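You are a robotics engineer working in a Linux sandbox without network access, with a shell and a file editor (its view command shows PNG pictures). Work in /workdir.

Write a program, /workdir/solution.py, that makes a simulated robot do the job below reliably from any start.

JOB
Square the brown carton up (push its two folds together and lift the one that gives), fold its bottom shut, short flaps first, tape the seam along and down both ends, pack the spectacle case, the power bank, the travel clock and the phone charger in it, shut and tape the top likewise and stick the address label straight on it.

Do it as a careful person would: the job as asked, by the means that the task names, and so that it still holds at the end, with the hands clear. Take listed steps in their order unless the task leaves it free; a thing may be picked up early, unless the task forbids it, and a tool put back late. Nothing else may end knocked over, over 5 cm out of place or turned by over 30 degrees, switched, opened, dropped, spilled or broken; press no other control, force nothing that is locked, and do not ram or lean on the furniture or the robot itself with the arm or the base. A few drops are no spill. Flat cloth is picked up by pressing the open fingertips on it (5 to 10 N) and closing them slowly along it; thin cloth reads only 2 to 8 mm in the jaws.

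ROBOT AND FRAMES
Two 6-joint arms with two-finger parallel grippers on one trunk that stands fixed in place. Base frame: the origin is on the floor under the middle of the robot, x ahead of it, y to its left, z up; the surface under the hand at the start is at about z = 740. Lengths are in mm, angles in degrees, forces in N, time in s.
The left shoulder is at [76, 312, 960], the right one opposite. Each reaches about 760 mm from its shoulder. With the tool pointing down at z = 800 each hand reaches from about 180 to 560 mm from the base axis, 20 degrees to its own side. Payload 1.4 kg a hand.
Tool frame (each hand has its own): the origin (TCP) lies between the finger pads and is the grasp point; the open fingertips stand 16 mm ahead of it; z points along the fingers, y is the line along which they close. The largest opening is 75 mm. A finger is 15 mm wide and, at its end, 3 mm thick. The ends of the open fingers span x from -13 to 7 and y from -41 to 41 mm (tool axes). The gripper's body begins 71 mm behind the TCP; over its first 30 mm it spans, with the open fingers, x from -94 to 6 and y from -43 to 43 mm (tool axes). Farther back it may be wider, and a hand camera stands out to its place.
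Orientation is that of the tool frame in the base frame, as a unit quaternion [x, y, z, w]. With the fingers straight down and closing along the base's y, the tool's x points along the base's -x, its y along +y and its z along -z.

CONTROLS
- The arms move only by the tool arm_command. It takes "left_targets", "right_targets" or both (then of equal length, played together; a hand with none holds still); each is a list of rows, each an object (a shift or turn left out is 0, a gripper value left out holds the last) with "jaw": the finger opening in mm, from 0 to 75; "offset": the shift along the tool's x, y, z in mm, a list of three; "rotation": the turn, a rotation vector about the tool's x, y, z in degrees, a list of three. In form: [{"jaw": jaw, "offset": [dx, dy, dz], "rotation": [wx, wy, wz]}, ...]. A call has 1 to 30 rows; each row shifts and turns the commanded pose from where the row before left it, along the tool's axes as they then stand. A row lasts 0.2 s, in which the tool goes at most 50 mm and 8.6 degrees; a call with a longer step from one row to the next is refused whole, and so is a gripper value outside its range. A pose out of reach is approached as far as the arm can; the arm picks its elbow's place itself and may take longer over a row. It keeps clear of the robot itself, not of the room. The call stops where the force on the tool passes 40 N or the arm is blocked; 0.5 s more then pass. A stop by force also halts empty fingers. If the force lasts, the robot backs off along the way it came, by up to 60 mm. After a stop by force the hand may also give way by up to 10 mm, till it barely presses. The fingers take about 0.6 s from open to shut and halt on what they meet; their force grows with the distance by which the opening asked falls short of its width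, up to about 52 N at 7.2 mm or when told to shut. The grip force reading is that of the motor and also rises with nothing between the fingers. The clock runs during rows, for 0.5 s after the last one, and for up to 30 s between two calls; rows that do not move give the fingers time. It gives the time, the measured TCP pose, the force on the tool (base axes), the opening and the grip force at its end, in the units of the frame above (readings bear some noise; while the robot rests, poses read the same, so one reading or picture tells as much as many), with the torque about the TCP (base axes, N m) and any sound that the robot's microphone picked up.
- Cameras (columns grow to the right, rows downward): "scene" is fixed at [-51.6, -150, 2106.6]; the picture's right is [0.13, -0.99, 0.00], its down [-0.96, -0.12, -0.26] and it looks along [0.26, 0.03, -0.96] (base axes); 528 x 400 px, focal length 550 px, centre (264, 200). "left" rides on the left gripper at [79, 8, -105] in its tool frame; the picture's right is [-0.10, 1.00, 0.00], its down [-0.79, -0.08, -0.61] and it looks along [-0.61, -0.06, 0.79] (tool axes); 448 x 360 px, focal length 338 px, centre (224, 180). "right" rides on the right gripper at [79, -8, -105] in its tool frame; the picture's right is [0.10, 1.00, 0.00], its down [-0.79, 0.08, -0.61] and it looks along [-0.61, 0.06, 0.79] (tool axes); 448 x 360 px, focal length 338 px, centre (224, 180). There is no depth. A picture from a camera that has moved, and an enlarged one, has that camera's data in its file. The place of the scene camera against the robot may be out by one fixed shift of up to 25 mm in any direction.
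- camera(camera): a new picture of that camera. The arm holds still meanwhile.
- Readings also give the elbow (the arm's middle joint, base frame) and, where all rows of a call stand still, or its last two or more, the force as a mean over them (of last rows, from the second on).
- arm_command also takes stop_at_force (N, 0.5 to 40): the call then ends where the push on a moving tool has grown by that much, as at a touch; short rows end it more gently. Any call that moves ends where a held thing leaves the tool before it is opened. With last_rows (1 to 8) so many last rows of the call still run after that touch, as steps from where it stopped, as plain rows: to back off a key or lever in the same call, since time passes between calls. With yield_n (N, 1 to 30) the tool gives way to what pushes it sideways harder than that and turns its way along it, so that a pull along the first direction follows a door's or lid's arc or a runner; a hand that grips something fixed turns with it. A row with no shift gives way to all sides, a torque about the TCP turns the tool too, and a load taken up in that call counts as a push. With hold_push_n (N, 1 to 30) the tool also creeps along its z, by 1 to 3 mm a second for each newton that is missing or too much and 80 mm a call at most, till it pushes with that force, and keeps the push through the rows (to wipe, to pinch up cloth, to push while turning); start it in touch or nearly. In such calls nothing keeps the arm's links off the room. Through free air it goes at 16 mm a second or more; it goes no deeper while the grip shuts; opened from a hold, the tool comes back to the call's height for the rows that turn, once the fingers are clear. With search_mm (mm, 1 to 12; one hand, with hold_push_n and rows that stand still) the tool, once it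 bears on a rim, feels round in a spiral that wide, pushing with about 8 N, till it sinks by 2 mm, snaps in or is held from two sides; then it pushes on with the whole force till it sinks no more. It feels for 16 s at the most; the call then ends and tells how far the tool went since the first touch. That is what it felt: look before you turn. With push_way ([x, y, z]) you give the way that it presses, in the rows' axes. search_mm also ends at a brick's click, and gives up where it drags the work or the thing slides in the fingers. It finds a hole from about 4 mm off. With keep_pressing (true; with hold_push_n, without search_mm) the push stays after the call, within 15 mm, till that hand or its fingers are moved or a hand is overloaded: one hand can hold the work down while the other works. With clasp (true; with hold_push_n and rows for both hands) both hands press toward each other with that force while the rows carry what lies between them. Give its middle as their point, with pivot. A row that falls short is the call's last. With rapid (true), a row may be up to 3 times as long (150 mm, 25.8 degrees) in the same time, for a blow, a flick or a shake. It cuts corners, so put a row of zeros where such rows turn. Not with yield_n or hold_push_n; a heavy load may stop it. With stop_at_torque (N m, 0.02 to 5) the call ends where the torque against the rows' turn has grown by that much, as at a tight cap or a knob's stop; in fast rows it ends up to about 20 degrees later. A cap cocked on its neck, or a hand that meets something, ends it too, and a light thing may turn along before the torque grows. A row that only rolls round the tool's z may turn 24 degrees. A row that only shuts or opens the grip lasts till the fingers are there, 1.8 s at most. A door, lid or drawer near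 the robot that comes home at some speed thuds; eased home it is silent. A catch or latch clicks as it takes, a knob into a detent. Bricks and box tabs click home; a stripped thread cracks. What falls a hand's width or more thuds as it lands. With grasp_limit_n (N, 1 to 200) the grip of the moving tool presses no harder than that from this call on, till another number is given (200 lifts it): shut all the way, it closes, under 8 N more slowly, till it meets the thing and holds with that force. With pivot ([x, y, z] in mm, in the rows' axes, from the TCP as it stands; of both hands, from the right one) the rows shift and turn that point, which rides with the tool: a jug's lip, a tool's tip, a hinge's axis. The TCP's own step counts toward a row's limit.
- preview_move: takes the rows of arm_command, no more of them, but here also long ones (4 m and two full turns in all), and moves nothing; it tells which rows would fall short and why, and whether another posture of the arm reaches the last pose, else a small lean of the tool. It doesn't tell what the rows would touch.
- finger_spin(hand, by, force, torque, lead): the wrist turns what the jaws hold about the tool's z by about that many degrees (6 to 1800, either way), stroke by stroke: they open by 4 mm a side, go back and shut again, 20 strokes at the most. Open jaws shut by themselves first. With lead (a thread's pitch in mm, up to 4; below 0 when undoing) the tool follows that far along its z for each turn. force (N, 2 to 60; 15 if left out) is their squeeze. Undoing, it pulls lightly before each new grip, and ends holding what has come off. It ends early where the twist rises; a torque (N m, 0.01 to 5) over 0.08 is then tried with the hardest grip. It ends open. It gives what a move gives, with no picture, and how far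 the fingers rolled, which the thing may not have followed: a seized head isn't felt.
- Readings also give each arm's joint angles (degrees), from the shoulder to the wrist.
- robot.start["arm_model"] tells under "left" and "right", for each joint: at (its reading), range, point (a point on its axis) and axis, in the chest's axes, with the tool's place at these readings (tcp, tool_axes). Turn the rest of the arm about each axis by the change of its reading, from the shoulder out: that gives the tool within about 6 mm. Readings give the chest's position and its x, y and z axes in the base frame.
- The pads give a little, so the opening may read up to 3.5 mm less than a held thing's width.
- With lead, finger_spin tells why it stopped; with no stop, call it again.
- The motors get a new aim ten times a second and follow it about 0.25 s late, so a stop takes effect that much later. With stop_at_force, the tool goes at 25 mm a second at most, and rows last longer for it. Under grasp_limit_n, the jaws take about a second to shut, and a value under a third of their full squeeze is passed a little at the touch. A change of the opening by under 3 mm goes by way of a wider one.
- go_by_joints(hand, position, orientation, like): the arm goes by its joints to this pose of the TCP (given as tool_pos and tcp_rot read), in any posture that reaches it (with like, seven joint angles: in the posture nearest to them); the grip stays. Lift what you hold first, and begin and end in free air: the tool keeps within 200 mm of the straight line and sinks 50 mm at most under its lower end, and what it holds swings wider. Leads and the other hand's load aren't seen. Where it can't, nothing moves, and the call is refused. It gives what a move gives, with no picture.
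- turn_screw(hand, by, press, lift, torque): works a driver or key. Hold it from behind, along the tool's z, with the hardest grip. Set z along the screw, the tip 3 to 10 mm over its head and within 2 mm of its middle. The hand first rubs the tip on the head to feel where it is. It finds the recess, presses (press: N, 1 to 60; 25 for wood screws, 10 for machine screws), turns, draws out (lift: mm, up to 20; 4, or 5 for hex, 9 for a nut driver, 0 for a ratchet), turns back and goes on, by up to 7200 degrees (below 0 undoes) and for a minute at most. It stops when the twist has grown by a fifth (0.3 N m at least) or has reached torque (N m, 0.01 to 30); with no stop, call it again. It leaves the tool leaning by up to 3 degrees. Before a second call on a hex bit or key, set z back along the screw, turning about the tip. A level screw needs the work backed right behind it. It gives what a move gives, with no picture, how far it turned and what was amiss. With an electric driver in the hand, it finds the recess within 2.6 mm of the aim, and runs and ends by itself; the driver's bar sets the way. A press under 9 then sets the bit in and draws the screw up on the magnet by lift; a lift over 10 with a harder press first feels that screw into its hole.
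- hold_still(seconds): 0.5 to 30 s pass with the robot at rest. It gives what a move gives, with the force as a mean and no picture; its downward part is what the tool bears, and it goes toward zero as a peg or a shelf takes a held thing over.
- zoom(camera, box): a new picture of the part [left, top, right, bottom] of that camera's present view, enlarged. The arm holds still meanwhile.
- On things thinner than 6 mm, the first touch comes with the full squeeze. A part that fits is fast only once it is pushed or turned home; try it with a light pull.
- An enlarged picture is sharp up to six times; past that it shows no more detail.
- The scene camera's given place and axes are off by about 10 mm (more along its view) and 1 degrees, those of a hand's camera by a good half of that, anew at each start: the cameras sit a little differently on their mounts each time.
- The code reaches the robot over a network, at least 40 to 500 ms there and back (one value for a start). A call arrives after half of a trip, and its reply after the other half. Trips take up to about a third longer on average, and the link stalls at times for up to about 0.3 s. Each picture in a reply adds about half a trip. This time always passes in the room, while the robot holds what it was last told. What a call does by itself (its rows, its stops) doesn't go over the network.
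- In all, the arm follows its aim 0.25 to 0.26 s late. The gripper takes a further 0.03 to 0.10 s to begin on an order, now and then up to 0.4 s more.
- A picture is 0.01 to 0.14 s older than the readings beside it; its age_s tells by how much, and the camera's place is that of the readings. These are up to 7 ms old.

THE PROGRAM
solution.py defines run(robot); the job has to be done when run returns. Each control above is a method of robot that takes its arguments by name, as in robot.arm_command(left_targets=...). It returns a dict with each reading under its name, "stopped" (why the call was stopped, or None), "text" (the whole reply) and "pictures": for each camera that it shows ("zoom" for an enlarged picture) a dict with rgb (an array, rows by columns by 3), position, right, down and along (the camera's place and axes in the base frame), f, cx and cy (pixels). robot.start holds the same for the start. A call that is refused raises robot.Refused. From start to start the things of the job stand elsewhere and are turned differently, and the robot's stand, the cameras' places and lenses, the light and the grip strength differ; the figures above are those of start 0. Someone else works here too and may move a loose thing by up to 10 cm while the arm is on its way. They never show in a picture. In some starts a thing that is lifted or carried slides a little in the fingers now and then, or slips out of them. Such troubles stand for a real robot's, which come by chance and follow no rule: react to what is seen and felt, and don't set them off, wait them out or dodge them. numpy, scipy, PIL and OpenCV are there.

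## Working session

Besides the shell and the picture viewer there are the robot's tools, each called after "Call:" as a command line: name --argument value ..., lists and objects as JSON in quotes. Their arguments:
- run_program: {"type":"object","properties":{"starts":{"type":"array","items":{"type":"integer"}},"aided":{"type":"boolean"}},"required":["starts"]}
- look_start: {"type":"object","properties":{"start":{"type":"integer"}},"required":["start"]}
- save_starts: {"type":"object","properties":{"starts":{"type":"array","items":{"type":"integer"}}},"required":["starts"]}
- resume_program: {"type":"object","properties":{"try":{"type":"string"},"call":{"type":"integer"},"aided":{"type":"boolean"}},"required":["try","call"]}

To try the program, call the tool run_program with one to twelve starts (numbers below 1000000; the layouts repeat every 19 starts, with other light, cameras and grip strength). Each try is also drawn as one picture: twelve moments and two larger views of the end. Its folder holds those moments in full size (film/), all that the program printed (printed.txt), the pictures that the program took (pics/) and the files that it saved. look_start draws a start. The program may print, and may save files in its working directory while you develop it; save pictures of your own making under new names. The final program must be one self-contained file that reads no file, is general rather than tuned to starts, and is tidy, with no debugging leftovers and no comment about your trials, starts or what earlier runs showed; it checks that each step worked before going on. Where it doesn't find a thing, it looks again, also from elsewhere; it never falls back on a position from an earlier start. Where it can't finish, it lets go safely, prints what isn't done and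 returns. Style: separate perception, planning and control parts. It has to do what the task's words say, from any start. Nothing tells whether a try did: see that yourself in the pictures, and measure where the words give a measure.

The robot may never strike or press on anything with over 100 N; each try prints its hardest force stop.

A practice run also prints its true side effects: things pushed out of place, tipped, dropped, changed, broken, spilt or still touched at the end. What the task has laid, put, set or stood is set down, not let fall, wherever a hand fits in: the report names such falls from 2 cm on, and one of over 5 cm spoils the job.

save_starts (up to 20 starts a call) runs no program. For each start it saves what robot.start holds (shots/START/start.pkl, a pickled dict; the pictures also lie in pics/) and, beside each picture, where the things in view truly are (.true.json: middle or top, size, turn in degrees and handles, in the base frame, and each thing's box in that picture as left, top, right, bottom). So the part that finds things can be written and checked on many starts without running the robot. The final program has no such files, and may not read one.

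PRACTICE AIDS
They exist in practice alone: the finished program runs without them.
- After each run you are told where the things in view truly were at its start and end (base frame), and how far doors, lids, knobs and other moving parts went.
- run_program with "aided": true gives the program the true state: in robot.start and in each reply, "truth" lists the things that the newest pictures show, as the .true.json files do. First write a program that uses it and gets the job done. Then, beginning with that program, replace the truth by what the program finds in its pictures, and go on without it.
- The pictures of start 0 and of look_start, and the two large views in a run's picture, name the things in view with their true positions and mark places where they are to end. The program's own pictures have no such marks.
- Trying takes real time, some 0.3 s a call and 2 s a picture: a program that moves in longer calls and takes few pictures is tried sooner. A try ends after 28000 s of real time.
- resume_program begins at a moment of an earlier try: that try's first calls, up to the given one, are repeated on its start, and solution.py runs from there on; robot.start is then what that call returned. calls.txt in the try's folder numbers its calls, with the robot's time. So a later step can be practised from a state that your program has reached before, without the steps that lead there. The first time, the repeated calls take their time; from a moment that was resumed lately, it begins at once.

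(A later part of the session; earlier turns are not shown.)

Call:
run_program --starts '[3,8,9,10,11,13,14,15]' --aided true

```text
start 3: the program ran to its end; ended at 658 s after 305 calls; force stops 0; side effects: lost carton back bottom is still touched; lost carton front bottom is still touched; picture: runs/101_start3/film.png
truly, at the start (base frame, mm): brown carton middle [485.0, -263.0, 742.0], turned -89.0 degrees; spectacle case middle [427.0, 91.0, 757.0], turned -119.0 degrees; brown carton inside top [440.0, -264.0, 818.0], turned -89.0 degrees; power bank middle [577.0, 191.0, 751.0], turned 172.0 degrees; travel clock middle [466.0, -63.0, 753.0], turned 156.0 degrees; phone charger middle [557.0, 1.0, 754.0], turned -57.0 degrees; address label middle [683.0, 41.0, 815.0], turned -95.0 degrees; brown carton left bottom flap middle [399.0, -229.0, 748.0], turned to 0.0 degrees (shut 90.0, open 0.0); brown carton front bottom flap middle [396.0, -265.0, 742.0], turned to 0.0 degrees (shut 90.0, open 0.0); brown carton left wall middle [484.0, -228.0, 748.0], turned to 2.0 degrees (shut 90.0, open 0.0); brown carton back bottom flap middle [398.0, -415.0, 751.0], turned to 0.0 degrees (shut 90.0, open 0.0); brown carton left top flap middle [569.0, -227.0, 748.0], turned to 0.0 degrees (shut 90.0, open 0.0); brown carton back wall middle [487.0, -413.0, 751.0], turned to 178.0 degrees (shut 90.0, open 0.0); brown carton front top flap middle [574.0, -262.0, 742.0], turned to 0.0 degrees (shut 90.0, open 0.0); brown carton back top flap middle [576.0, -412.0, 751.0], turned to 0.0 degrees (shut 90.0, open 0.0); carton leaflet middle [705.0, -270.0, 883.0], turned -92.0 degrees
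truly, at the end (base frame, mm): brown carton middle [346.0, -123.0, 866.0], turned -87.0 degrees; spectacle case middle [357.0, 189.0, 757.0], turned -179.0 degrees; brown carton inside top [423.0, -120.0, 911.0], turned -87.0 degrees; power bank middle [577.0, 191.0, 751.0], turned 172.0 degrees; travel clock middle [446.0, 272.0, 753.0], turned 97.0 degrees; phone charger middle [449.0, 199.0, 754.0], turned 3.0 degrees; address label middle [683.0, 41.0, 815.0], turned -95.0 degrees; brown carton left bottom flap middle [419.0, -47.0, 910.0], turned to 94.2 degrees (shut 90.0, open 0.0); brown carton left wall middle [418.0, -9.0, 866.0], turned to 89.3 degrees (shut 90.0, open 0.0); brown carton front bottom flap middle [384.0, -121.0, 917.0], turned to 90.6 degrees (shut 90.0, open 0.0); brown carton back bottom flap middle [462.0, -119.0, 917.0], turned to 90.5 degrees (shut 90.0, open 0.0); brown carton back wall middle [500.0, -118.0, 866.0], turned to 90.7 degrees (shut 90.0, open 0.0); brown carton left top flap middle [418.0, -9.0, 781.0], turned to -0.0 degrees (shut 90.0, open 0.0); brown carton right bottom flap middle [427.0, -194.0, 911.0], turned to 93.4 degrees (shut 90.0, open 0.0); brown carton front top flap middle [345.0, -123.0, 778.0], turned to -1.1 degrees (shut 90.0, open 0.0); brown carton back top flap middle [498.0, -118.0, 778.0], turned to 2.9 degrees (shut 90.0, open 0.0)
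truly, parts that move: brown carton left bottom flap turns from 90 (shut) to 0 (open) degrees: 0 at the start, 0 to 154.5 on the way, 94.2 at the end; brown carton front bottom flap turns from 90 (shut) to 0 (open) degrees: 0 at the start, -0.1 to 90.6 on the way, 90.6 at the end; brown carton left wall turns from 90 (shut) to 0 (open) degrees: 2 at the start, 2 to 135 on the way, 89.3 at the end; brown carton back bottom flap turns from 90 (shut) to 0 (open) degrees: 0 at the start, 0 to 90.5 on the way, 90.5 at the end; brown carton left top flap turns from 90 (shut) to 0 (open) degrees: 0 at the start, 0 to 0 on the way, -0 at the end; brown carton back wall turns from 90 (shut) to 0 (open) degrees: 178 at the start, 45 to 178 on the way, 90.7 at the end; brown carton front top flap turns from 90 (shut) to 0 (open) degrees: 0 at the start, -2.5 to 0.7 on the way, -1.1 at the end; brown carton back top flap turns from 90 (shut) to 0 (open) degrees: 0 at the start, 0 to 3.5 on the way, 2.9 at the end
1@50 2@75 3@145 4@165 5@195 6@208 7@239 8@258 <277 the right arm cannot take the pose that is needed [from: ] [> <291 the right arm cannot take the pose that is needed [from: ] [> <305 the right arm cannot take the pose that is needed [from: ] [> FAIL 8 taping the bottom 305 Setback('the right arm cannot take the pose that is needed [from: ] [to: r0J3=17]')
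real 534 cpu 88

start 8: the program ran to its end; ended at 650 s after 282 calls; force stops 0; side effects: none; picture: runs/101_start8/film.png
truly, at the start (base frame, mm): spectacle case middle [257.0, 113.0, 757.0], turned -76.0 degrees; brown carton inside top [295.0, -145.0, 818.0], turned -90.0 degrees; power bank middle [233.0, 20.0, 751.0], turned 99.0 degrees; travel clock middle [477.0, 247.0, 753.0], turned -108.0 degrees; phone charger middle [394.0, 265.0, 754.0], turned -91.0 degrees; address label middle [510.0, 120.0, 815.0], turned -90.0 degrees; brown carton left wall middle [340.0, -110.0, 748.0], turned to 2.0 degrees (shut 90.0, open 0.0); brown carton left bottom flap middle [255.0, -110.0, 748.0], turned to 0.0 degrees (shut 90.0, open 0.0); brown carton front bottom flap middle [251.0, -145.0, 742.0], turned to 0.0 degrees (shut 90.0, open 0.0); brown carton left top flap middle [425.0, -110.0, 748.0], turned to 0.0 degrees (shut 90.0, open 0.0); brown carton front top flap middle [429.0, -145.0, 742.0], turned to 0.0 degrees (shut 90.0, open 0.0); brown carton back wall middle [340.0, -295.0, 751.0], turned to 178.0 degrees (shut 90.0, open 0.0); brown carton back bottom flap middle [251.0, -295.0, 751.0], turned to 0.0 degrees (shut 90.0, open 0.0); carton leaflet middle [569.0, -210.0, 883.0], turned -90.0 degrees; brown carton back top flap middle [429.0, -295.0, 751.0], turned to 0.0 degrees (shut 90.0, open 0.0); brown carton right wall middle [340.0, -330.0, 744.0], turned to 2.0 degrees (shut 90.0, open 0.0)
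truly, at the end (base frame, mm): brown carton middle [350.0, -126.0, 866.0], turned -90.0 degrees; spectacle case middle [321.0, 190.0, 757.0], turned -88.0 degrees; brown carton inside top [427.0, -126.0, 911.0], turned -90.0 degrees; power bank middle [265.0, 279.0, 751.0], turned 91.0 degrees; travel clock middle [477.0, 247.0, 753.0], turned -108.0 degrees; phone charger middle [394.0, 265.0, 754.0], turned -91.0 degrees; address label middle [510.0, 120.0, 815.0], turned -90.0 degrees; brown carton front bottom flap middle [352.0, -126.0, 955.0], turned to 3.0 degrees (shut 90.0, open 0.0); brown carton right bottom flap middle [428.0, -202.0, 910.0], turned to 94.4 degrees (shut 90.0, open 0.0); brown carton right wall middle [427.0, -240.0, 866.0], turned to 88.4 degrees (shut 90.0, open 0.0); brown carton left bottom flap middle [427.0, -54.0, 912.0], turned to 91.4 degrees (shut 90.0, open 0.0); brown carton back bottom flap middle [490.0, -130.0, 953.0], turned to 21.8 degrees (shut 90.0, open 0.0); brown carton left wall middle [428.0, -16.0, 866.0], turned to 88.4 degrees (shut 90.0, open 0.0); brown carton back wall middle [504.0, -130.0, 866.0], turned to 91.6 degrees (shut 90.0, open 0.0); brown carton right top flap middle [427.0, -240.0, 782.0], turned to 0.1 degrees (shut 90.0, open 0.0); brown carton left top flap middle [428.0, -17.0, 782.0], turned to 1.2 degrees (shut 90.0, open 0.0)
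truly, parts that move: brown carton left wall turns from 90 (shut) to 0 (open) degrees: 2 at the start, 2 to 135 on the way, 88.4 at the end; brown carton left bottom flap turns from 90 (shut) to 0 (open) degrees: 0 at the start, 0 to 152.7 on the way, 91.4 at the end; brown carton front bottom flap turns from 90 (shut) to 0 (open) degrees: 0 at the start, -1.6 to 14.5 on the way, 3 at the end; brown carton left top flap turns from 90 (shut) to 0 (open) degrees: 0 at the start, 0 to 1.3 on the way, 1.2 at the end; brown carton front top flap turns from 90 (shut) to 0 (open) degrees: 0 at the start, -1.3 to 0.1 on the way, -0.8 at the end; brown carton back wall turns from 90 (shut) to 0 (open) degrees: 178 at the start, 45 to 178 on the way, 91.6 at the end; brown carton back bottom flap turns from 90 (shut) to 0 (open) degrees: 0 at the start, -0.4 to 47.1 on the way, 21.8 at the end; brown carton back top flap turns from 90 (shut) to 0 (open) degrees: 0 at the start, 0 to 6.1 on the way, 5.8 at the end
1@50 2@75 3@113 4@130 5@159 6@172 7@201 <218 a flap did not go down> <250 a flap did not go down> <282 a flap did not go down> FAIL 7 folding the long bottom flaps 282 Setback('a flap did not go down')
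real 585 cpu 131

start 9: the program ran to its end; ended at 1389 s after 630 calls; force stops 0; side effects: none; picture: runs/101_start9/film.png
truly, at the start (base frame, mm): spectacle case middle [219.0, 194.0, 757.0], turned 149.0 degrees; brown carton inside top [295.0, -145.0, 818.0], turned -90.0 degrees; power bank middle [363.0, 45.0, 751.0], turned 102.0 degrees; travel clock middle [380.0, 220.0, 753.0], turned 115.0 degrees; phone charger middle [497.0, 243.0, 754.0], turned 21.0 degrees; address label middle [510.0, 120.0, 815.0], turned -90.0 degrees; brown carton left bottom flap middle [255.0, -110.0, 748.0], turned to 0.0 degrees (shut 90.0, open 0.0); brown carton left wall middle [340.0, -110.0, 748.0], turned to 2.0 degrees (shut 90.0, open 0.0); brown carton front bottom flap middle [251.0, -145.0, 742.0], turned to 0.0 degrees (shut 90.0, open 0.0); brown carton left top flap middle [425.0, -110.0, 748.0], turned to 0.0 degrees (shut 90.0, open 0.0); brown carton back wall middle [340.0, -295.0, 751.0], turned to 178.0 degrees (shut 90.0, open 0.0); brown carton back bottom flap middle [251.0, -295.0, 751.0], turned to 0.0 degrees (shut 90.0, open 0.0); brown carton front top flap middle [429.0, -145.0, 742.0], turned to 0.0 degrees (shut 90.0, open 0.0); brown carton back top flap middle [429.0, -295.0, 751.0], turned to 0.0 degrees (shut 90.0, open 0.0); carton leaflet middle [569.0, -210.0, 883.0], turned -90.0 degrees; label feeder middle [536.0, 120.0, 777.0], turned -90.0 degrees
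truly, at the end (base frame, mm): brown carton middle [481.0, -126.0, 792.0], turned -90.0 degrees; address label middle [374.0, -117.0, 845.0], turned -179.0 degrees; brown carton right top flap middle [405.0, -200.0, 837.0], turned to 92.8 degrees (shut 90.0, open 0.0); brown carton right wall middle [405.0, -238.0, 792.0], turned to 89.7 degrees (shut 90.0, open 0.0); brown carton back top flap middle [366.0, -127.0, 843.0], turned to 90.3 degrees (shut 90.0, open 0.0); red tape gun middle [394.0, -548.0, 769.0], turned 9.0 degrees; brown carton back wall middle [327.0, -127.0, 792.0], turned to 90.3 degrees (shut 90.0, open 0.0); brown carton front top flap middle [443.0, -126.0, 843.0], turned to 90.2 degrees (shut 90.0, open 0.0); carton leaflet middle [569.0, -210.0, 883.0], turned -90.0 degrees; brown carton left top flap middle [404.0, -53.0, 839.0], turned to 90.0 degrees (shut 90.0, open 0.0); label feeder middle [536.0, 120.0, 777.0], turned -90.0 degrees; brown carton left wall middle [404.0, -15.0, 792.0], turned to 89.7 degrees (shut 90.0, open 0.0)
truly, parts that move: brown carton left bottom flap turns from 90 (shut) to 0 (open) degrees: 0 at the start, 0 to 155.1 on the way, 89.7 at the end; brown carton left wall turns from 90 (shut) to 0 (open) degrees: 2 at the start, 2 to 135 on the way, 89.7 at the end; brown carton front bottom flap turns from 90 (shut) to 0 (open) degrees: 0 at the start, 0 to 90.6 on the way, 90 at the end; brown carton left top flap turns from 90 (shut) to 0 (open) degrees: 0 at the start, 0 to 138.5 on the way, 90 at the end; brown carton back wall turns from 90 (shut) to 0 (open) degrees: 178 at the start, 45 to 178 on the way, 90.3 at the end; brown carton back bottom flap turns from 90 (shut) to 0 (open) degrees: 0 at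 the start, 0 to 90.6 on the way, 90 at the end; brown carton front top flap turns from 90 (shut) to 0 (open) degrees: 0 at the start, -1.5 to 90.5 on the way, 90.2 at the end; brown carton back top flap turns from 90 (shut) to 0 (open) degrees: 0 at the start, 0 to 90.5 on the way, 90.3 at the end
1@50 2@75 3@94 4@114 5@144 6@157 7@187 8@208 9@269 10@280 11@292 12@342 13@384 14@429 15@473 16@491 17@510 18@567 19@579 20@598 21@623 22@628 23@630 real 1261 cpu 148

start 10: the program ran to its end; ended at 1938 s after 934 calls; force stops 1, the hardest at 40 N; side effects: none; picture: runs/101_start10/film.png
truly, at the start (base frame, mm): brown carton middle [300.0, -230.0, 742.0], turned -88.0 degrees; spectacle case middle [283.0, 146.0, 757.0], turned 116.0 degrees; brown carton inside top [255.0, -232.0, 818.0], turned -88.0 degrees; power bank middle [271.0, -17.0, 751.0], turned -13.0 degrees; travel clock middle [429.0, -52.0, 753.0], turned -176.0 degrees; phone charger middle [440.0, 164.0, 754.0], turned -82.0 degrees; address label middle [521.0, 60.0, 815.0], turned -94.0 degrees; brown carton back top flap middle [394.0, -377.0, 751.0], turned to 0.0 degrees (shut 90.0, open 0.0); brown carton back wall middle [306.0, -380.0, 751.0], turned to 178.0 degrees (shut 90.0, open 0.0); carton leaflet middle [564.0, -310.0, 883.0], turned -91.0 degrees; brown carton front top flap middle [388.0, -227.0, 742.0], turned to 0.0 degrees (shut 90.0, open 0.0); brown carton left top flap middle [383.0, -192.0, 748.0], turned to 0.0 degrees (shut 90.0, open 0.0); brown carton left wall middle [298.0, -195.0, 748.0], turned to 2.0 degrees (shut 90.0, open 0.0); brown carton back bottom flap middle [217.0, -384.0, 751.0], turned to 0.0 degrees (shut 90.0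, open 0.0); brown carton front bottom flap middle [211.0, -234.0, 742.0], turned to 0.0 degrees (shut 90.0, open 0.0); brown carton left bottom flap middle [213.0, -199.0, 748.0], turned to 0.0 degrees (shut 90.0, open 0.0)
truly, at the end (base frame, mm): brown carton middle [502.0, -121.0, 792.0], turned -92.0 degrees; spectacle case middle [475.0, -97.0, 764.0], turned -2.0 degrees; brown carton inside top [425.0, -118.0, 748.0], turned -92.0 degrees; power bank middle [413.0, -132.0, 758.0], turned 172.0 degrees; phone charger middle [325.0, 68.0, 754.0], turned -51.0 degrees; address label middle [521.0, 60.0, 815.0], turned -94.0 degrees; brown carton left top flap middle [429.0, -2.0, 877.0], turned to -1.5 degrees (shut 90.0, open 0.0); brown carton back top flap middle [349.0, -109.0, 881.0], turned to 0.7 degrees (shut 90.0, open 0.0); brown carton left wall middle [429.0, -3.0, 792.0], turned to 92.4 degrees (shut 90.0, open 0.0); brown carton back wall middle [349.0, -109.0, 792.0], turned to 87.6 degrees (shut 90.0, open 0.0); brown carton left bottom flap middle [426.0, -41.0, 745.0], turned to 89.7 degrees (shut 90.0, open 0.0); brown carton back bottom flap middle [387.0, -111.0, 742.0], turned to 90.0 degrees (shut 90.0, open 0.0); brown carton front top flap middle [503.0, -121.0, 881.0], turned to -1.4 degrees (shut 90.0, open 0.0); label feeder middle [547.0, 58.0, 777.0], turned -94.0 degrees; brown carton front bottom flap middle [464.0, -120.0, 742.0], turned to 90.0 degrees (shut 90.0, open 0.0); brown carton right top flap middle [422.0, -227.0, 877.0], turned to -0.0 degrees (shut 90.0, open 0.0)
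truly, parts that move: brown carton back top flap turns from 90 (shut) to 0 (open) degrees: 0 at the start, -3.9 to 1.9 on the way, 0.7 at the end; brown carton back wall turns from 90 (shut) to 0 (open) degrees: 178 at the start, 45 to 178 on the way, 87.6 at the end; brown carton front top flap turns from 90 (shut) to 0 (open) degrees: 0 at the start, -1.4 to 5.7 on the way, -1.4 at the end; brown carton left top flap turns from 90 (shut) to 0 (open) degrees: 0 at the start, -1.5 to 0.8 on the way, -1.5 at the end; brown carton left wall turns from 90 (shut) to 0 (open) degrees: 2 at the start, 2 to 135 on the way, 92.4 at the end; brown carton back bottom flap turns from 90 (shut) to 0 (open) degrees: 0 at the start, 0 to 90.5 on the way, 90 at the end; brown carton front bottom flap turns from 90 (shut) to 0 (open) degrees: 0 at the start, 0 to 90.5 on the way, 90 at the end; brown carton left bottom flap turns from 90 (shut) to 0 (open) degrees: 0 at the start, 0 to 156.3 on the way, 89.7 at the end
1@53 2@78 3@114 4@131 5@161 6@173 7@205 <224 a flap did not go down> 8@266 9@326 10@337 11@349 12@406 <450 the power bank does not go down into its place> <499 the power bank does not go down into its place> 13@555 <646 the travel clock could not be gripped> <677 the travel clock does not go down into its place> 14@737 <812 the phone charger could not be gripped> <873 the phone charger could not be gripped> <934 the phone charger could not be gripped> FAIL 14 packing the phone charger 934 Setback('the phone charger could not be gripped')
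real 1547 cpu 264

start 11: the program ran to its end; ended at 1795 s after 794 calls; force stops 0; side effects: none; picture: runs/101_start11/film.png
truly, at the start (base frame, mm): brown carton middle [331.0, -158.0, 742.0], turned -103.0 degrees; spectacle case middle [265.0, 74.0, 757.0], turned 6.0 degrees; brown carton inside top [287.0, -148.0, 818.0], turned -103.0 degrees; power bank middle [397.0, 42.0, 751.0], turned -171.0 degrees; travel clock middle [344.0, 295.0, 753.0], turned 117.0 degrees; phone charger middle [354.0, 175.0, 754.0], turned -98.0 degrees; address label middle [510.0, 137.0, 815.0], turned -122.0 degrees; brown carton left wall middle [338.0, -123.0, 748.0], turned to 2.0 degrees (shut 90.0, open 0.0); brown carton left bottom flap middle [256.0, -105.0, 748.0], turned to 0.0 degrees (shut 90.0, open 0.0); brown carton front bottom flap middle [244.0, -138.0, 742.0], turned to 0.0 degrees (shut 90.0, open 0.0); brown carton left top flap middle [421.0, -142.0, 748.0], turned to 0.0 degrees (shut 90.0, open 0.0); brown carton front top flap middle [417.0, -177.0, 742.0], turned to 0.0 degrees (shut 90.0, open 0.0); brown carton back wall middle [298.0, -304.0, 751.0], turned to 178.0 degrees (shut 90.0, open 0.0); brown carton back bottom flap middle [211.0, -284.0, 751.0], turned to 0.0 degrees (shut 90.0, open 0.0); brown carton back top flap middle [384.0, -323.0, 751.0], turned to 0.0 degrees (shut 90.0, open 0.0); carton leaflet middle [561.0, -260.0, 883.0], turned -88.0 degrees
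truly, at the end (base frame, mm): brown carton middle [467.0, -122.0, 792.0], turned -88.0 degrees; address label middle [362.0, -116.0, 845.0], turned -177.0 degrees; brown carton right top flap middle [393.0, -198.0, 839.0], turned to 90.0 degrees (shut 90.0, open 0.0); brown carton right wall middle [394.0, -236.0, 792.0], turned to 90.0 degrees (shut 90.0, open 0.0); brown carton back top flap middle [352.0, -126.0, 843.0], turned to 90.3 degrees (shut 90.0, open 0.0); brown carton back wall middle [314.0, -127.0, 792.0], turned to 90.0 degrees (shut 90.0, open 0.0); brown carton front top flap middle [429.0, -123.0, 843.0], turned to 90.2 degrees (shut 90.0, open 0.0); red tape gun middle [398.0, -585.0, 769.0], turned -9.0 degrees; carton leaflet middle [563.0, -230.0, 883.0], turned -89.0 degrees; brown carton left top flap middle [388.0, -51.0, 839.0], turned to 90.0 degrees (shut 90.0, open 0.0); label feeder middle [531.0, 123.0, 777.0], turned -122.0 degrees; brown carton left wall middle [387.0, -13.0, 792.0], turned to 90.0 degrees (shut 90.0, open 0.0)
truly, parts that move: brown carton left wall turns from 90 (shut) to 0 (open) degrees: 2 at the start, 2 to 135 on the way, 90 at the end; brown carton left bottom flap turns from 90 (shut) to 0 (open) degrees: 0 at the start, -0.7 to 157.8 on the way, 89.7 at the end; brown carton front bottom flap turns from 90 (shut) to 0 (open) degrees: 0 at the start, 0 to 90.6 on the way, 90 at the end; brown carton left top flap turns from 90 (shut) to 0 (open) degrees: 0 at the start, 0 to 138.6 on the way, 90 at the end; brown carton front top flap turns from 90 (shut) to 0 (open) degrees: 0 at the start, -1.4 to 90.3 on the way, 90.2 at the end; brown carton back wall turns from 90 (shut) to 0 (open) degrees: 178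 at the start, 45 to 178 on the way, 90 at the end; brown carton back bottom flap turns from 90 (shut) to 0 (open) degrees: 0 at the start, 0 to 90.6 on the way, 90 at the end; brown carton back top flap turns from 90 (shut) to 0 (open) degrees: 0 at the start, -3.9 to 90.3 on the way, 90.3 at the end
1@48 2@73 3@104 4@120 5@151 6@176 7@206 <227 a flap did not go down> 8@274 9@334 10@346 11@358 12@403 13@448 14@491 15@533 16@562 17@583 <610 the tape did not run on> <653 the tape did not run on> 18@727 19@742 20@762 21@787 22@792 23@794 real 1543 cpu 191

start 13: the program ran to its end; ended at 1752 s after 724 calls; force stops 0; side effects: none; picture: runs/101_start13/film.png
truly, at the start (base frame, mm): brown carton middle [465.0, -214.0, 742.0], turned -90.0 degrees; spectacle case middle [377.0, 145.0, 757.0], turned -88.0 degrees; brown carton inside top [420.0, -214.0, 818.0], turned -90.0 degrees; power bank middle [359.0, -1.0, 751.0], turned -166.0 degrees; travel clock middle [492.0, 5.0, 753.0], turned 170.0 degrees; phone charger middle [503.0, 162.0, 754.0], turned -113.0 degrees; address label middle [608.0, 130.0, 815.0], turned -71.0 degrees; brown carton left bottom flap middle [379.0, -179.0, 748.0], turned to 0.0 degrees (shut 90.0, open 0.0); brown carton front bottom flap middle [376.0, -215.0, 742.0], turned to 0.0 degrees (shut 90.0, open 0.0); brown carton left wall middle [464.0, -179.0, 748.0], turned to 2.0 degrees (shut 90.0, open 0.0); brown carton back bottom flap middle [377.0, -364.0, 751.0], turned to 0.0 degrees (shut 90.0, open 0.0); brown carton back wall middle [466.0, -364.0, 751.0], turned to 178.0 degrees (shut 90.0, open 0.0); brown carton left top flap middle [549.0, -178.0, 748.0], turned to 0.0 degrees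 (shut 90.0, open 0.0); brown carton front top flap middle [553.0, -213.0, 742.0], turned to 0.0 degrees (shut 90.0, open 0.0); brown carton back top flap middle [554.0, -363.0, 751.0], turned to 0.0 degrees (shut 90.0, open 0.0); carton leaflet middle [668.0, -260.0, 883.0], turned -90.0 degrees
truly, at the end (base frame, mm): brown carton middle [494.0, -124.0, 792.0], turned -89.0 degrees; address label middle [391.0, -105.0, 845.0], turned -179.0 degrees; brown carton right top flap middle [418.0, -198.0, 839.0], turned to 90.0 degrees (shut 90.0, open 0.0); brown carton right wall middle [418.0, -237.0, 792.0], turned to 90.0 degrees (shut 90.0, open 0.0); brown carton back top flap middle [378.0, -125.0, 843.0], turned to 90.3 degrees (shut 90.0, open 0.0); brown carton back wall middle [340.0, -126.0, 792.0], turned to 90.0 degrees (shut 90.0, open 0.0); brown carton front top flap middle [456.0, -124.0, 843.0], turned to 90.2 degrees (shut 90.0, open 0.0); brown carton left top flap middle [416.0, -51.0, 839.0], turned to 90.0 degrees (shut 90.0, open 0.0); red tape gun middle [559.0, -572.0, 769.0], turned 8.0 degrees
truly, parts that move: brown carton left bottom flap turns from 90 (shut) to 0 (open) degrees: 0 at the start, 0 to 155 on the way, 89.7 at the end; brown carton front bottom flap turns from 90 (shut) to 0 (open) degrees: 0 at the start, 0 to 90.6 on the way, 90 at the end; brown carton left wall turns from 90 (shut) to 0 (open) degrees: 2 at the start, 2 to 135 on the way, 90 at the end; brown carton back bottom flap turns from 90 (shut) to 0 (open) degrees: 0 at the start, 0 to 90.5 on the way, 90 at the end; brown carton back wall turns from 90 (shut) to 0 (open) degrees: 178 at the start, 45 to 178 on the way, 90 at the end; brown carton left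 top flap turns from 90 (shut) to 0 (open) degrees: 0 at the start, 0 to 138.6 on the way, 90 at the end; brown carton front top flap turns from 90 (shut) to 0 (open) degrees: 0 at the start, -2.2 to 90.3 on the way, 90.2 at the end; brown carton back top flap turns from 90 (shut) to 0 (open) degrees: 0 at the start, -0.7 to 90.3 on the way, 90.3 at the end
1@51 2@76 3@110 4@131 5@162 6@175 7@205 <216 stopped in row 2 (left hand): the arm was blocked (hand on s> 8@255 9@311 10@321 11@332 <369 the right arm cannot take the pose that is needed [from: ] [> 12@413 13@458 14@502 15@550 16@581 17@599 18@656 19@672 20@690 21@717 22@722 23@724 real 1448 cpu 178

start 14: the program ran to its end; ended at 1596 s after 689 calls; force stops 0; side effects: none; picture: runs/101_start14/film.png
truly, at the start (base frame, mm): brown carton middle [305.0, -81.0, 742.0], turned -86.0 degrees; spectacle case middle [244.0, 323.0, 757.0], turned -154.0 degrees; brown carton inside top [260.0, -84.0, 818.0], turned -86.0 degrees; power bank middle [243.0, 127.0, 751.0], turned 67.0 degrees; travel clock middle [343.0, 134.0, 753.0], turned -175.0 degrees; phone charger middle [366.0, 260.0, 754.0], turned 108.0 degrees; address label middle [472.0, 150.0, 815.0], turned -80.0 degrees; brown carton left wall middle [303.0, -46.0, 748.0], turned to 2.0 degrees (shut 90.0, open 0.0); brown carton left top flap middle [387.0, -40.0, 748.0], turned to 0.0 degrees (shut 90.0, open 0.0); brown carton front top flap middle [393.0, -75.0, 742.0], turned to 0.0 degrees (shut 90.0, open 0.0); brown carton left bottom flap middle [218.0, -51.0, 748.0], turned to 0.0 degrees (shut 90.0, open 0.0); brown carton front bottom flap middle [216.0, -87.0, 742.0], turned to 0.0 degrees (shut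 90.0, open 0.0); brown carton back wall middle [314.0, -230.0, 751.0], turned to 178.0 degrees (shut 90.0, open 0.0); brown carton back top flap middle [403.0, -225.0, 751.0], turned to 0.0 degrees (shut 90.0, open 0.0); carton leaflet middle [563.0, -166.0, 883.0], turned -87.0 degrees; brown carton back bottom flap middle [226.0, -236.0, 751.0], turned to 0.0 degrees (shut 90.0, open 0.0)
truly, at the end (base frame, mm): brown carton middle [468.0, -121.0, 792.0], turned -89.0 degrees; address label middle [359.0, -118.0, 845.0], turned 180.0 degrees; brown carton right top flap middle [392.0, -196.0, 839.0], turned to 90.0 degrees (shut 90.0, open 0.0); brown carton right wall middle [393.0, -234.0, 792.0], turned to 90.0 degrees (shut 90.0, open 0.0); red tape gun middle [404.0, -472.0, 769.0], turned 5.0 degrees; brown carton back top flap middle [352.0, -123.0, 843.0], turned to 90.3 degrees (shut 90.0, open 0.0); brown carton back wall middle [314.0, -124.0, 792.0], turned to 90.0 degrees (shut 90.0, open 0.0); brown carton front top flap middle [429.0, -122.0, 843.0], turned to 90.1 degrees (shut 90.0, open 0.0); brown carton left top flap middle [389.0, -49.0, 839.0], turned to 90.0 degrees (shut 90.0, open 0.0); carton leaflet middle [563.0, -166.0, 883.0], turned -87.0 degrees; label feeder middle [498.0, 154.0, 777.0], turned -80.0 degrees
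truly, parts that move: brown carton left wall turns from 90 (shut) to 0 (open) degrees: 2 at the start, 2 to 135.1 on the way, 90 at the end; brown carton left top flap turns from 90 (shut) to 0 (open) degrees: 0 at the start, 0 to 138.6 on the way, 90 at the end; brown carton front top flap turns from 90 (shut) to 0 (open) degrees: 0 at the start, -1.5 to 90.3 on the way, 90.1 at the end; brown carton left bottom flap turns from 90 (shut) to 0 (open) degrees: 0 at the start, 0 to 154.9 on the way, 89.7 at the end; brown carton front bottom flap turns from 90 (shut) to 0 (open) degrees: 0 at the start, 0 to 90.6 on the way, 90 at the end; brown carton back wall turns from 90 (shut) to 0 (open) degrees: 178 at the start, 45 to 178 on the way, 90 at the end; brown carton back top flap turns from 90 (shut) to 0 (open) degrees: 0 at the start, -15.6 to 90.3 on the way, 90.3 at the end; brown carton back bottom flap turns from 90 (shut) to 0 (open) degrees: 0 at the start, 0 to 90.5 on the way, 90 at the end
1@49 2@74 3@108 4@125 5@154 6@168 7@187 8@205 9@274 10@285 11@297 12@341 13@383 14@430 15@472 16@501 17@522 <549 the tape did not run on> 18@621 19@635 20@656 21@682 22@687 23@689 real 1408 cpu 184

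start 15: the program ran to its end; ended at 399 s after 232 calls; force stops 0; side effects: lost carton front bottom is still touched; picture: runs/101_start15/film.png
truly, at the start (base frame, mm): brown carton middle [340.0, -245.0, 742.0], turned -90.0 degrees; spectacle case middle [285.0, 133.0, 757.0], turned -29.0 degrees; brown carton inside top [295.0, -245.0, 818.0], turned -90.0 degrees; power bank middle [253.0, -72.0, 751.0], turned -87.0 degrees; travel clock middle [400.0, -81.0, 753.0], turned 34.0 degrees; phone charger middle [400.0, 153.0, 754.0], turned 34.0 degrees; address label middle [510.0, 20.0, 815.0], turned -90.0 degrees; brown carton back wall middle [340.0, -395.0, 751.0], turned to 178.0 degrees (shut 90.0, open 0.0); brown carton back bottom flap middle [251.0, -395.0, 751.0], turned to 0.0 degrees (shut 90.0, open 0.0); brown carton front bottom flap middle [251.0, -245.0, 742.0], turned to 0.0 degrees (shut 90.0, open 0.0); brown carton left bottom flap middle [255.0, -210.0, 748.0], turned to 0.0 degrees (shut 90.0, open 0.0); brown carton left wall middle [340.0, -210.0, 748.0], turned to 2.0 degrees (shut 90.0, open 0.0); brown carton back top flap middle [429.0, -395.0, 751.0], turned to 0.0 degrees (shut 90.0, open 0.0); brown carton front top flap middle [429.0, -245.0, 742.0], turned to 0.0 degrees (shut 90.0, open 0.0); brown carton left top flap middle [425.0, -210.0, 748.0], turned to 0.0 degrees (shut 90.0, open 0.0); carton leaflet middle [568.0, -310.0, 883.0], turned -90.0 degrees
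truly, at the end (base frame, mm): brown carton middle [288.0, -126.0, 801.0], turned -74.0 degrees; spectacle case middle [285.0, 133.0, 757.0], turned -29.0 degrees; brown carton inside top [279.0, -140.0, 888.0], turned -74.0 degrees; power bank middle [384.0, 250.0, 751.0], turned -90.0 degrees; travel clock middle [503.0, 194.0, 753.0], turned 54.0 degrees; phone charger middle [400.0, 153.0, 754.0], turned 34.0 degrees; address label middle [510.0, 20.0, 815.0], turned -90.0 degrees; brown carton back bottom flap middle [281.0, -197.0, 963.0], turned to 0.0 degrees (shut 90.0, open 0.0); brown carton back wall middle [359.0, -170.0, 930.0], turned to 107.4 degrees (shut 90.0, open 0.0); brown carton right bottom flap middle [280.0, -280.0, 882.0], turned to -0.0 degrees (shut 90.0, open 0.0); brown carton right wall middle [354.0, -254.0, 850.0], turned to 72.6 degrees (shut 90.0, open 0.0); brown carton left bottom flap middle [218.0, -67.0, 912.0], turned to 0.0 degrees (shut 90.0, open 0.0); brown carton back top flap middle [436.0, -142.0, 895.0], turned to 1.4 degrees (shut 90.0, open 0.0); brown carton left wall middle [292.0, -41.0, 880.0], turned to 72.6 degrees (shut 90.0, open 0.0); brown carton front bottom flap middle [210.0, -153.0, 835.0], turned to 1.3 degrees (shut 90.0, open 0.0); brown carton right top flap middle [428.0, -228.0, 818.0], turned to -0.4 degrees (shut 90.0, open 0.0)
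truly, parts that move: brown carton back wall turns from 90 (shut) to 0 (open) degrees: 178 at the start, 45 to 178 on the way, 107.4 at the end; brown carton back bottom flap turns from 90 (shut) to 0 (open) degrees: 0 at the start, 0 to 0 on the way, 0 at the end; brown carton front bottom flap turns from 90 (shut) to 0 (open) degrees: 0 at the start, 0 to 1.3 on the way, 1.3 at the end; brown carton left bottom flap turns from 90 (shut) to 0 (open) degrees: 0 at the start, 0 to 0 on the way, 0 at the end; brown carton left wall turns from 90 (shut) to 0 (open) degrees: 2 at the start, 2 to 135.1 on the way, 72.6 at the end; brown carton back top flap turns from 90 (shut) to 0 (open) degrees: 0 at the start, 0 to 6.3 on the way, 1.4 at the end; brown carton front top flap turns from 90 (shut) to 0 (open) degrees: 0 at the start, 0 to 1.8 on the way, 1.8 at the end; brown carton left top flap turns from 90 (shut) to 0 (open) degrees: 0 at the start, -1.4 to 1.5 on the way, -0.9 at the end
1@50 2@75 <106 stopped in row 4 (left hand): the held thing left the tool; > 3@136 4@155 5@184 <203 the carton is not as it should be> <219 the carton is not as it should be> <232 the carton is not as it should be> FAIL 5 standing it up 232 Setback('the carton is not as it should be')
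real 371 cpu 67
```

```bash
cd /workdir; cp -r src dev/src_101; dev/lf 7 101_start{3,8,9,10,11,13,14} | sed 's/carton //' | cut -c1-260; grep -E '^# (20[1-9]|21[0-8]) ' runs/101_start8/log.txt | sed -E 's/ (bw|rw):[0-9]+\??//g; s/\[ +/[/g; s/  +/ /g' | cut -c1-170
```

```text
101_start3 short 93/94 lw 89 341,-115,866 y-92 | 4:12/10 7:22/23 8:38/37 7.3:52/54 6.6:68/72 7:86/90 10:90/90
101_start8 short 92/95 lw 91 327,-126,866 y-94 | 4:12/8 7:31/14 8:34/4 7.3:24/8 6.6:24/10 7:24/14 10:24/3
101_start8 short 92/95 lw 89 344,-120,866 y-92 | 4:28/6 7:47/12 8:25/4 6.6:25/9 7:25/14 10:25/3
101_start8 short 92/94 lw 88 345,-121,866 y-91 | 4:29/6 7:43/11 8:25/4 6.6:25/8 7:25/14 10:25/4
101_start9 short 94/95 lw 91 324,-125,866 y-92 | 4:10/9 7:16/21 8:31/36 9.3:39/46 7.3:47/55 9.3:60/67 6.6:71/74 7:86/90 10:90/91
101_start10 short 94/94 lw 88 313,-117,866 y-92 | 4:10/11 7:19/26 8:34/43 7.3:48/60 6.6:52/79 8.6:52/90 10.6:52/90 7:40/90 10:30/90
101_start10 short 94/94 lw 89 316,-130,866 y-88 | 4:27/53 7:27/53 8:27/53 7.3:27/53 6.6:27/71 7:27/90 10:27/90 4:27/90 7:28/90 8:42/90 7.3:62/90 6.6:78/90 7:90/90 10:90/90
101_start11 short 95/92 lw 88 308,-120,866 y-93 | 4:10/10 7:18/23 8:32/42 9.3:40/51 7.3:49/57 6.6:53/76 8.6:52/90 10.6:52/90 7:40/90 10:28/90
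101_start11 short 95/92 lw 91 311,-126,866 y-89 | 4:27/53 7:27/53 8:27/53 7.3:27/53 6.6:27/70 7:27/90 10:27/90 4:27/90 7:27/90 8:49/91 7.3:65/91 6.6:80/91 7:91/91 10:91/91
101_start13 short 94/94 lw 92 331,-121,866 y-95 | 4:13/10 7:28/24 8:48/38 7.3:66/55 6.6:81/73 7:90/90
101_start13 short 94/93 lw 90 332,-125,866 y-90 | 4:51/47 7:51/47 8:51/47 7.3:51/49 9.3:59/58 6.6:75/73 7:86/90 10:90/90
101_start14 short 94/93 lw 88 309,-119,866 y-93 | 4:10/10 7:19/25 8:38/36 7.3:52/52 6.6:71/71 7:87/90 10:90/90
# 201 DONE 6 clock 399.7 real 337.7 cpu 61.7
# 201 STEP 7 folding the long bottom flaps
# 201 fold {y=14.2 left_tilt=51.6 left_lean=-19.7 first_tilt=57.9 last_tilt=46.1 first_lean=12.3 last_lean=8.7} 20.4 l0s32:robot=4 r2J4=86 pen0.8
# 204 (-18, 0) [-20.1 -18.7] [-1.5 0.1 -0.6] [0.6 -0.6 0.3] carton 326,-130,866 y-87 t90 lbf:92 lw:88 rbf:95
# 205 (0, 0) [-7.7 -3. ] [-6.5 1.3 -4.4] [2.7 -0.3 -0.8] carton 324,-129,866 y-90 t90 lbf:92 lw:89 rbf:95
# 206 (12, 4) [5.3 7.5] [-6.5 1.7 -4.3] [4.2 -0.4 -1. ] bbf:12 carton 327,-126,866 y-94 t90 fbf:8 lbf:92 lw:91 rbf:95
# 207 (26, 7) [17.4 22. ] [-8.7 0.4 -2.2] [5.1 -3.2 -3.4] bbf:31 carton 331,-126,866 y-96 t90 fbf:14 lbf:92 lw:92 rbf:95
# 208 (36, 8) [37.2 50.5] [1.8 2.2 -0.7] [-16.5 -4.1 -5. ] bbf:34 carton 358,-129,874 y-91 t93 fbf:4 lbf:92 lw:87 rbf:95
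# 209 (50, 7.3) [62.7 72.8] [-0.7 10.3 -15.4] [-32.8 -8.4 -13.6] bbf:24 carton 365,-129,879 y-91 t95 fbf:8 lbf:92 lw:88 rbf:95
# 210 (68, 6.6) [63.3 87.7] [-9.7 -2.7 -2.6] [-19.6 -10.2 -20.3] bbf:24 btf:6 carton 365,-140,879 y-91 t95 fbf:10 lbf:92 lw:92 rbf:95
# 211 (84, 7) [64.7 101.6] [-17.2 -9.1 8.5] [-10. -13.3 -22.9] bbf:24 btf:6 carton 363,-142,876 y-91 t94 fbf:14 lbf:92 lw:92 rbf:95
# 212 (91, 10) [170.9 112.9] [-44.5 45.5 -81.2] [-7.3 -17.6 -30. ] bbf:24 btf:6? carton 353,-130,877 y-95 t94 fbf:3 lbf:92 lw:91 rbf:95
# 214 left [] bbf:20 btf:6? carton 340,-138,866 y-96 t90 lbf:92 lw:91 rbf:95
# 218 carton 0.69 419,-141/-6.1 c92.3 f[2 21 88 88] err [2.6 2. 0. ] | bbf:20 btf:6? carton 340,-138,866 y-96 t90 lbf:92 lw:91 rbf:95
# 218 SETBACK a flap did not go down | <lambda>:2516 fold:2268
```

```bash
cd /workdir; f() { sed -n '/STEP 7/,/DONE/p' runs/$1/log.txt | grep -E '^# [0-9]+ (fold|\(|lead|SETB)|!!' | head -$2 | sed -E 's/ (bw|rw|lbf|rbf|btf|ftf):-?[0-9]+\??//g; s/\[ +/[/g; s/  +/ /g; s/carton //; s/^# [0-9]+ //' | cut -c1-150; }; f 101_start10 12; f 101_start11 9;  f 101_start13 12; f 101_start14 10
```

```text
fold {y=3.9 left_tilt=42.0 left_lean=-18.1 first_tilt=52.3 last_tilt=42.0 first_lean=15.0 last_lean=12.0} 0.7 pen0.0
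(-18, 0) [-16.5 -19.3] [1.9 1.5 -0.9] [1.6 -1.5 1.6] 319,-119,866 y-89 t90 lw:88
(0, 0) [-1.8 -3.2] [-1.6 1.4 1. ] [2.9 -2.9 -0.4] 313,-118,866 y-90 t90 lw:87
(12, 4) [8.9 10.4] [-2.7 2.4 0.3] [1.8 -3.6 -2. ] bbf:10 313,-117,866 y-92 t90 fbf:11 lw:88
(26, 7) [23. 18.5] [-3. 2.1 -1. ] [7. -3.8 -0.1] bbf:19 312,-117,866 y-92 t90 fbf:26 lw:88
(36, 8) [39. 33.5] [2.7 3.2 -2.5] [2.9 -3.2 -1.5] bbf:34 312,-117,866 y-92 t90 fbf:43 lw:88
(50, 7.3) [53.9 47.2] [1.8 3.3 -5.1] [2.8 -2.8 -0.9] bbf:48 312,-117,866 y-92 t90 fbf:60 lw:88
(68, 6.6) [71. 54.6] [-3. 3.1 -6.7] [15.4 -2.2 1.9] bbf:52 309,-117,866 y-92 t90 fbf:79 lw:88
(68, 8.6) [82.1 57.5] [-6.6 3.6 -11.7] [18.4 -2.8 3.8] bbf:52 306,-117,866 y-92 t90 fbf:90 lw:88
(68, 10.6) [80.6 59. ] [-7.5 2.3 -5.2] [23.6 -3.1 5.6] bbf:52 306,-117,866 y-92 t90 fbf:90 lw:88
(84, 7) [81.8 58.2] [-9.2 2.9 -2.8] [32.3 -3.1 4.9] bbf:40 306,-117,866 y-92 t90 fbf:90 lw:88
(91, 10) [82. 74.6] [-8.5 2.8 3.6] [40.4 -4.8 1.2] bbf:30 305,-117,866 y-92 t90 fbf:90 lw:88
fold {y=9.3 left_tilt=42.7 left_lean=-18.0 first_tilt=56.2 last_tilt=42.0 first_lean=13.5 last_lean=12.0} 3.9 r4*J4=83 pen0.0
(-18, 0) [-17. -18.3] [1. -1.3 0.5] [-0.6 1. -2. ] 311,-123,866 y-90 t90 lw:89
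(0, 0) [-1.9 -1. ] [-1.7 -1.2 0.5] [0.9 -1.2 -2.6] 308,-122,866 y-91 t90 lw:88
(12, 4) [9.7 12.3] [-2.1 0.5 -0.6] [0. -1.4 -1.8] bbf:10 308,-120,866 y-93 t90 fbf:10 lw:88
(26, 7) [21.9 19.6] [-3.9 -0.3 -0.3] [5.9 -1.1 0.1] bbf:18 308,-120,866 y-93 t90 fbf:23 lw:88
(36, 8) [39.2 32.3] [2.6 -0.1 -2.9] [3.4 -0.2 -0.3] bbf:32 308,-120,866 y-93 t90 fbf:42 lw:88
(36, 9.3) [46.6 40.1] [6.3 0.9 -4. ] [0.5 0. -2.4] bbf:40 308,-120,866 y-93 t90 fbf:51 lw:88
(50, 7.3) [52.7 47.9] [2.6 0.9 -3. ] [2.1 0.4 -1.1] bbf:49 308,-120,866 y-93 t90 fbf:57 lw:88
(68, 6.6) [68.6 55.4] [-2.7 0.7 -4.4] [15.2 -0.6 1.3] bbf:53 304,-119,866 y-93 t90 fbf:76 lw:88
fold {y=17.4 left_tilt=48.0 left_lean=-19.9 first_tilt=62.6 last_tilt=39.2 first_lean=9.2 last_lean=8.4} 38.8 r2J4=81 r4*J4=83 pen5.0
(-18, 0) [-18.5 -19.2] [-0.1 0.6 -0.7] [2.5 -0.9 4.4] 333,-126,866 y-89 t90 lw:89
(0, 0) [-7.3 -4.6] [-6.6 -0.3 -0.7] [4.2 -0.5 -0.2] bbf:3 327,-124,866 y-90 t90 lw:89
(12, 4) [6.5 7.8] [-5.2 0.5 -1.9] [3.9 -1.4 -0.2] bbf:13 331,-121,866 y-95 t90 fbf:10 lw:92
(26, 7) [19.3 22.7] [-6.6 -1.1 -1.1] [3.4 0.1 -1.2] bbf:28 332,-121,866 y-95 t90 fbf:24 lw:92
(36, 8) [32.9 42.5] [-4. 0. -2.2] [-3.7 0.9 -6.3] bbf:48 332,-121,866 y-95 t90 fbf:38 lw:92
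(50, 7.3) [50.1 61.2] [2.9 1.6 0.4] [-13. -1.3 -6.7] bbf:66 333,-121,866 y-95 t90 fbf:55 lw:92
(68, 6.6) [67.3 77.3] [1.9 1.6 -1.2] [-13.7 -1.7 -8.7] bbf:81 333,-121,866 y-95 t90 fbf:73 lw:92
(84, 7) [82.8 88.2] [3.2 2.3 -2. ] [-11.2 -1.1 -7.4] bbf:90 333,-121,866 y-95 t90 fbf:90 lw:92
216 arm l[404,-97,934] w0 r[420,-123,937] w0 bbf:89 331,-121,866 y-95 t90 fbf:81 lw:92 !! stopped in row 2 (left hand): the arm was blocked (hand on s
lead l 117/22 [0 5 4 13 1 1] lead r 36/6 [0 2 3 -4 6 0]
SETBACK stopped in row 2 (left hand): the arm was blocked (hand on something outside); the commanded pose is now the measured one | <lambda>:2516 fold
fold {y=8.8 left_tilt=42.0 left_lean=-18.0 first_tilt=55.9 last_tilt=42.0 first_lean=13.6 last_lean=12.0} 3.5 r4*J4=84 pen0.0
(-18, 0) [-21.4 -16.4] [-1.7 0.8 -3.3] [-0.7 -1.8 3.2] 313,-122,866 y-90 t90 ltf:10? lw:87
(0, 0) [-4.5 1. ] [-4.1 0.2 0.4] [-0.9 -2.2 -0.3] 306,-121,866 y-91 t90 ltf:10? lw:87
(12, 4) [9.3 11. ] [-2.7 1.7 -1.4] [0.8 -3.3 0. ] bbf:10 309,-119,866 y-93 t90 fbf:10 ltf:10? lw:88
(26, 7) [23.5 19.3] [-2.6 0.9 -1. ] [5.6 -1.9 1.8] bbf:19 309,-119,866 y-93 t90 fbf:25 ltf:10? lw:88
(36, 8) [33.9 36.3] [-2.5 0.8 -1.6] [-0.5 -1.4 -1.1] bbf:38 309,-119,866 y-93 t90 fbf:36 ltf:10? lw:88
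(50, 7.3) [49.1 48.3] [-4.7 1.4 -4.9] [0.8 -1.2 -0.4] bbf:52 309,-119,866 y-93 t90 fbf:52 ltf:10? lw:88
(68, 6.6) [66.9 66.1] [-5.5 1.2 -3.9] [-0.7 -0.9 -0.4] bbf:71 309,-119,866 y-93 t90 fbf:71 ltf:10? lw:88
(84, 7) [83.9 79.5] [-7.8 0.2 -4.3] [1.9 -0.8 0.5] bbf:87 309,-119,866 y-93 t90 fbf:90 ltf:10? lw:88
(91, 10) [83.1 84. ] [-6.8 -0.2 2.9] [2.2 -1.2 2.6] bbf:90 309,-119,866 y-93 t90 fbf:90 ltf:10? lw:88
```

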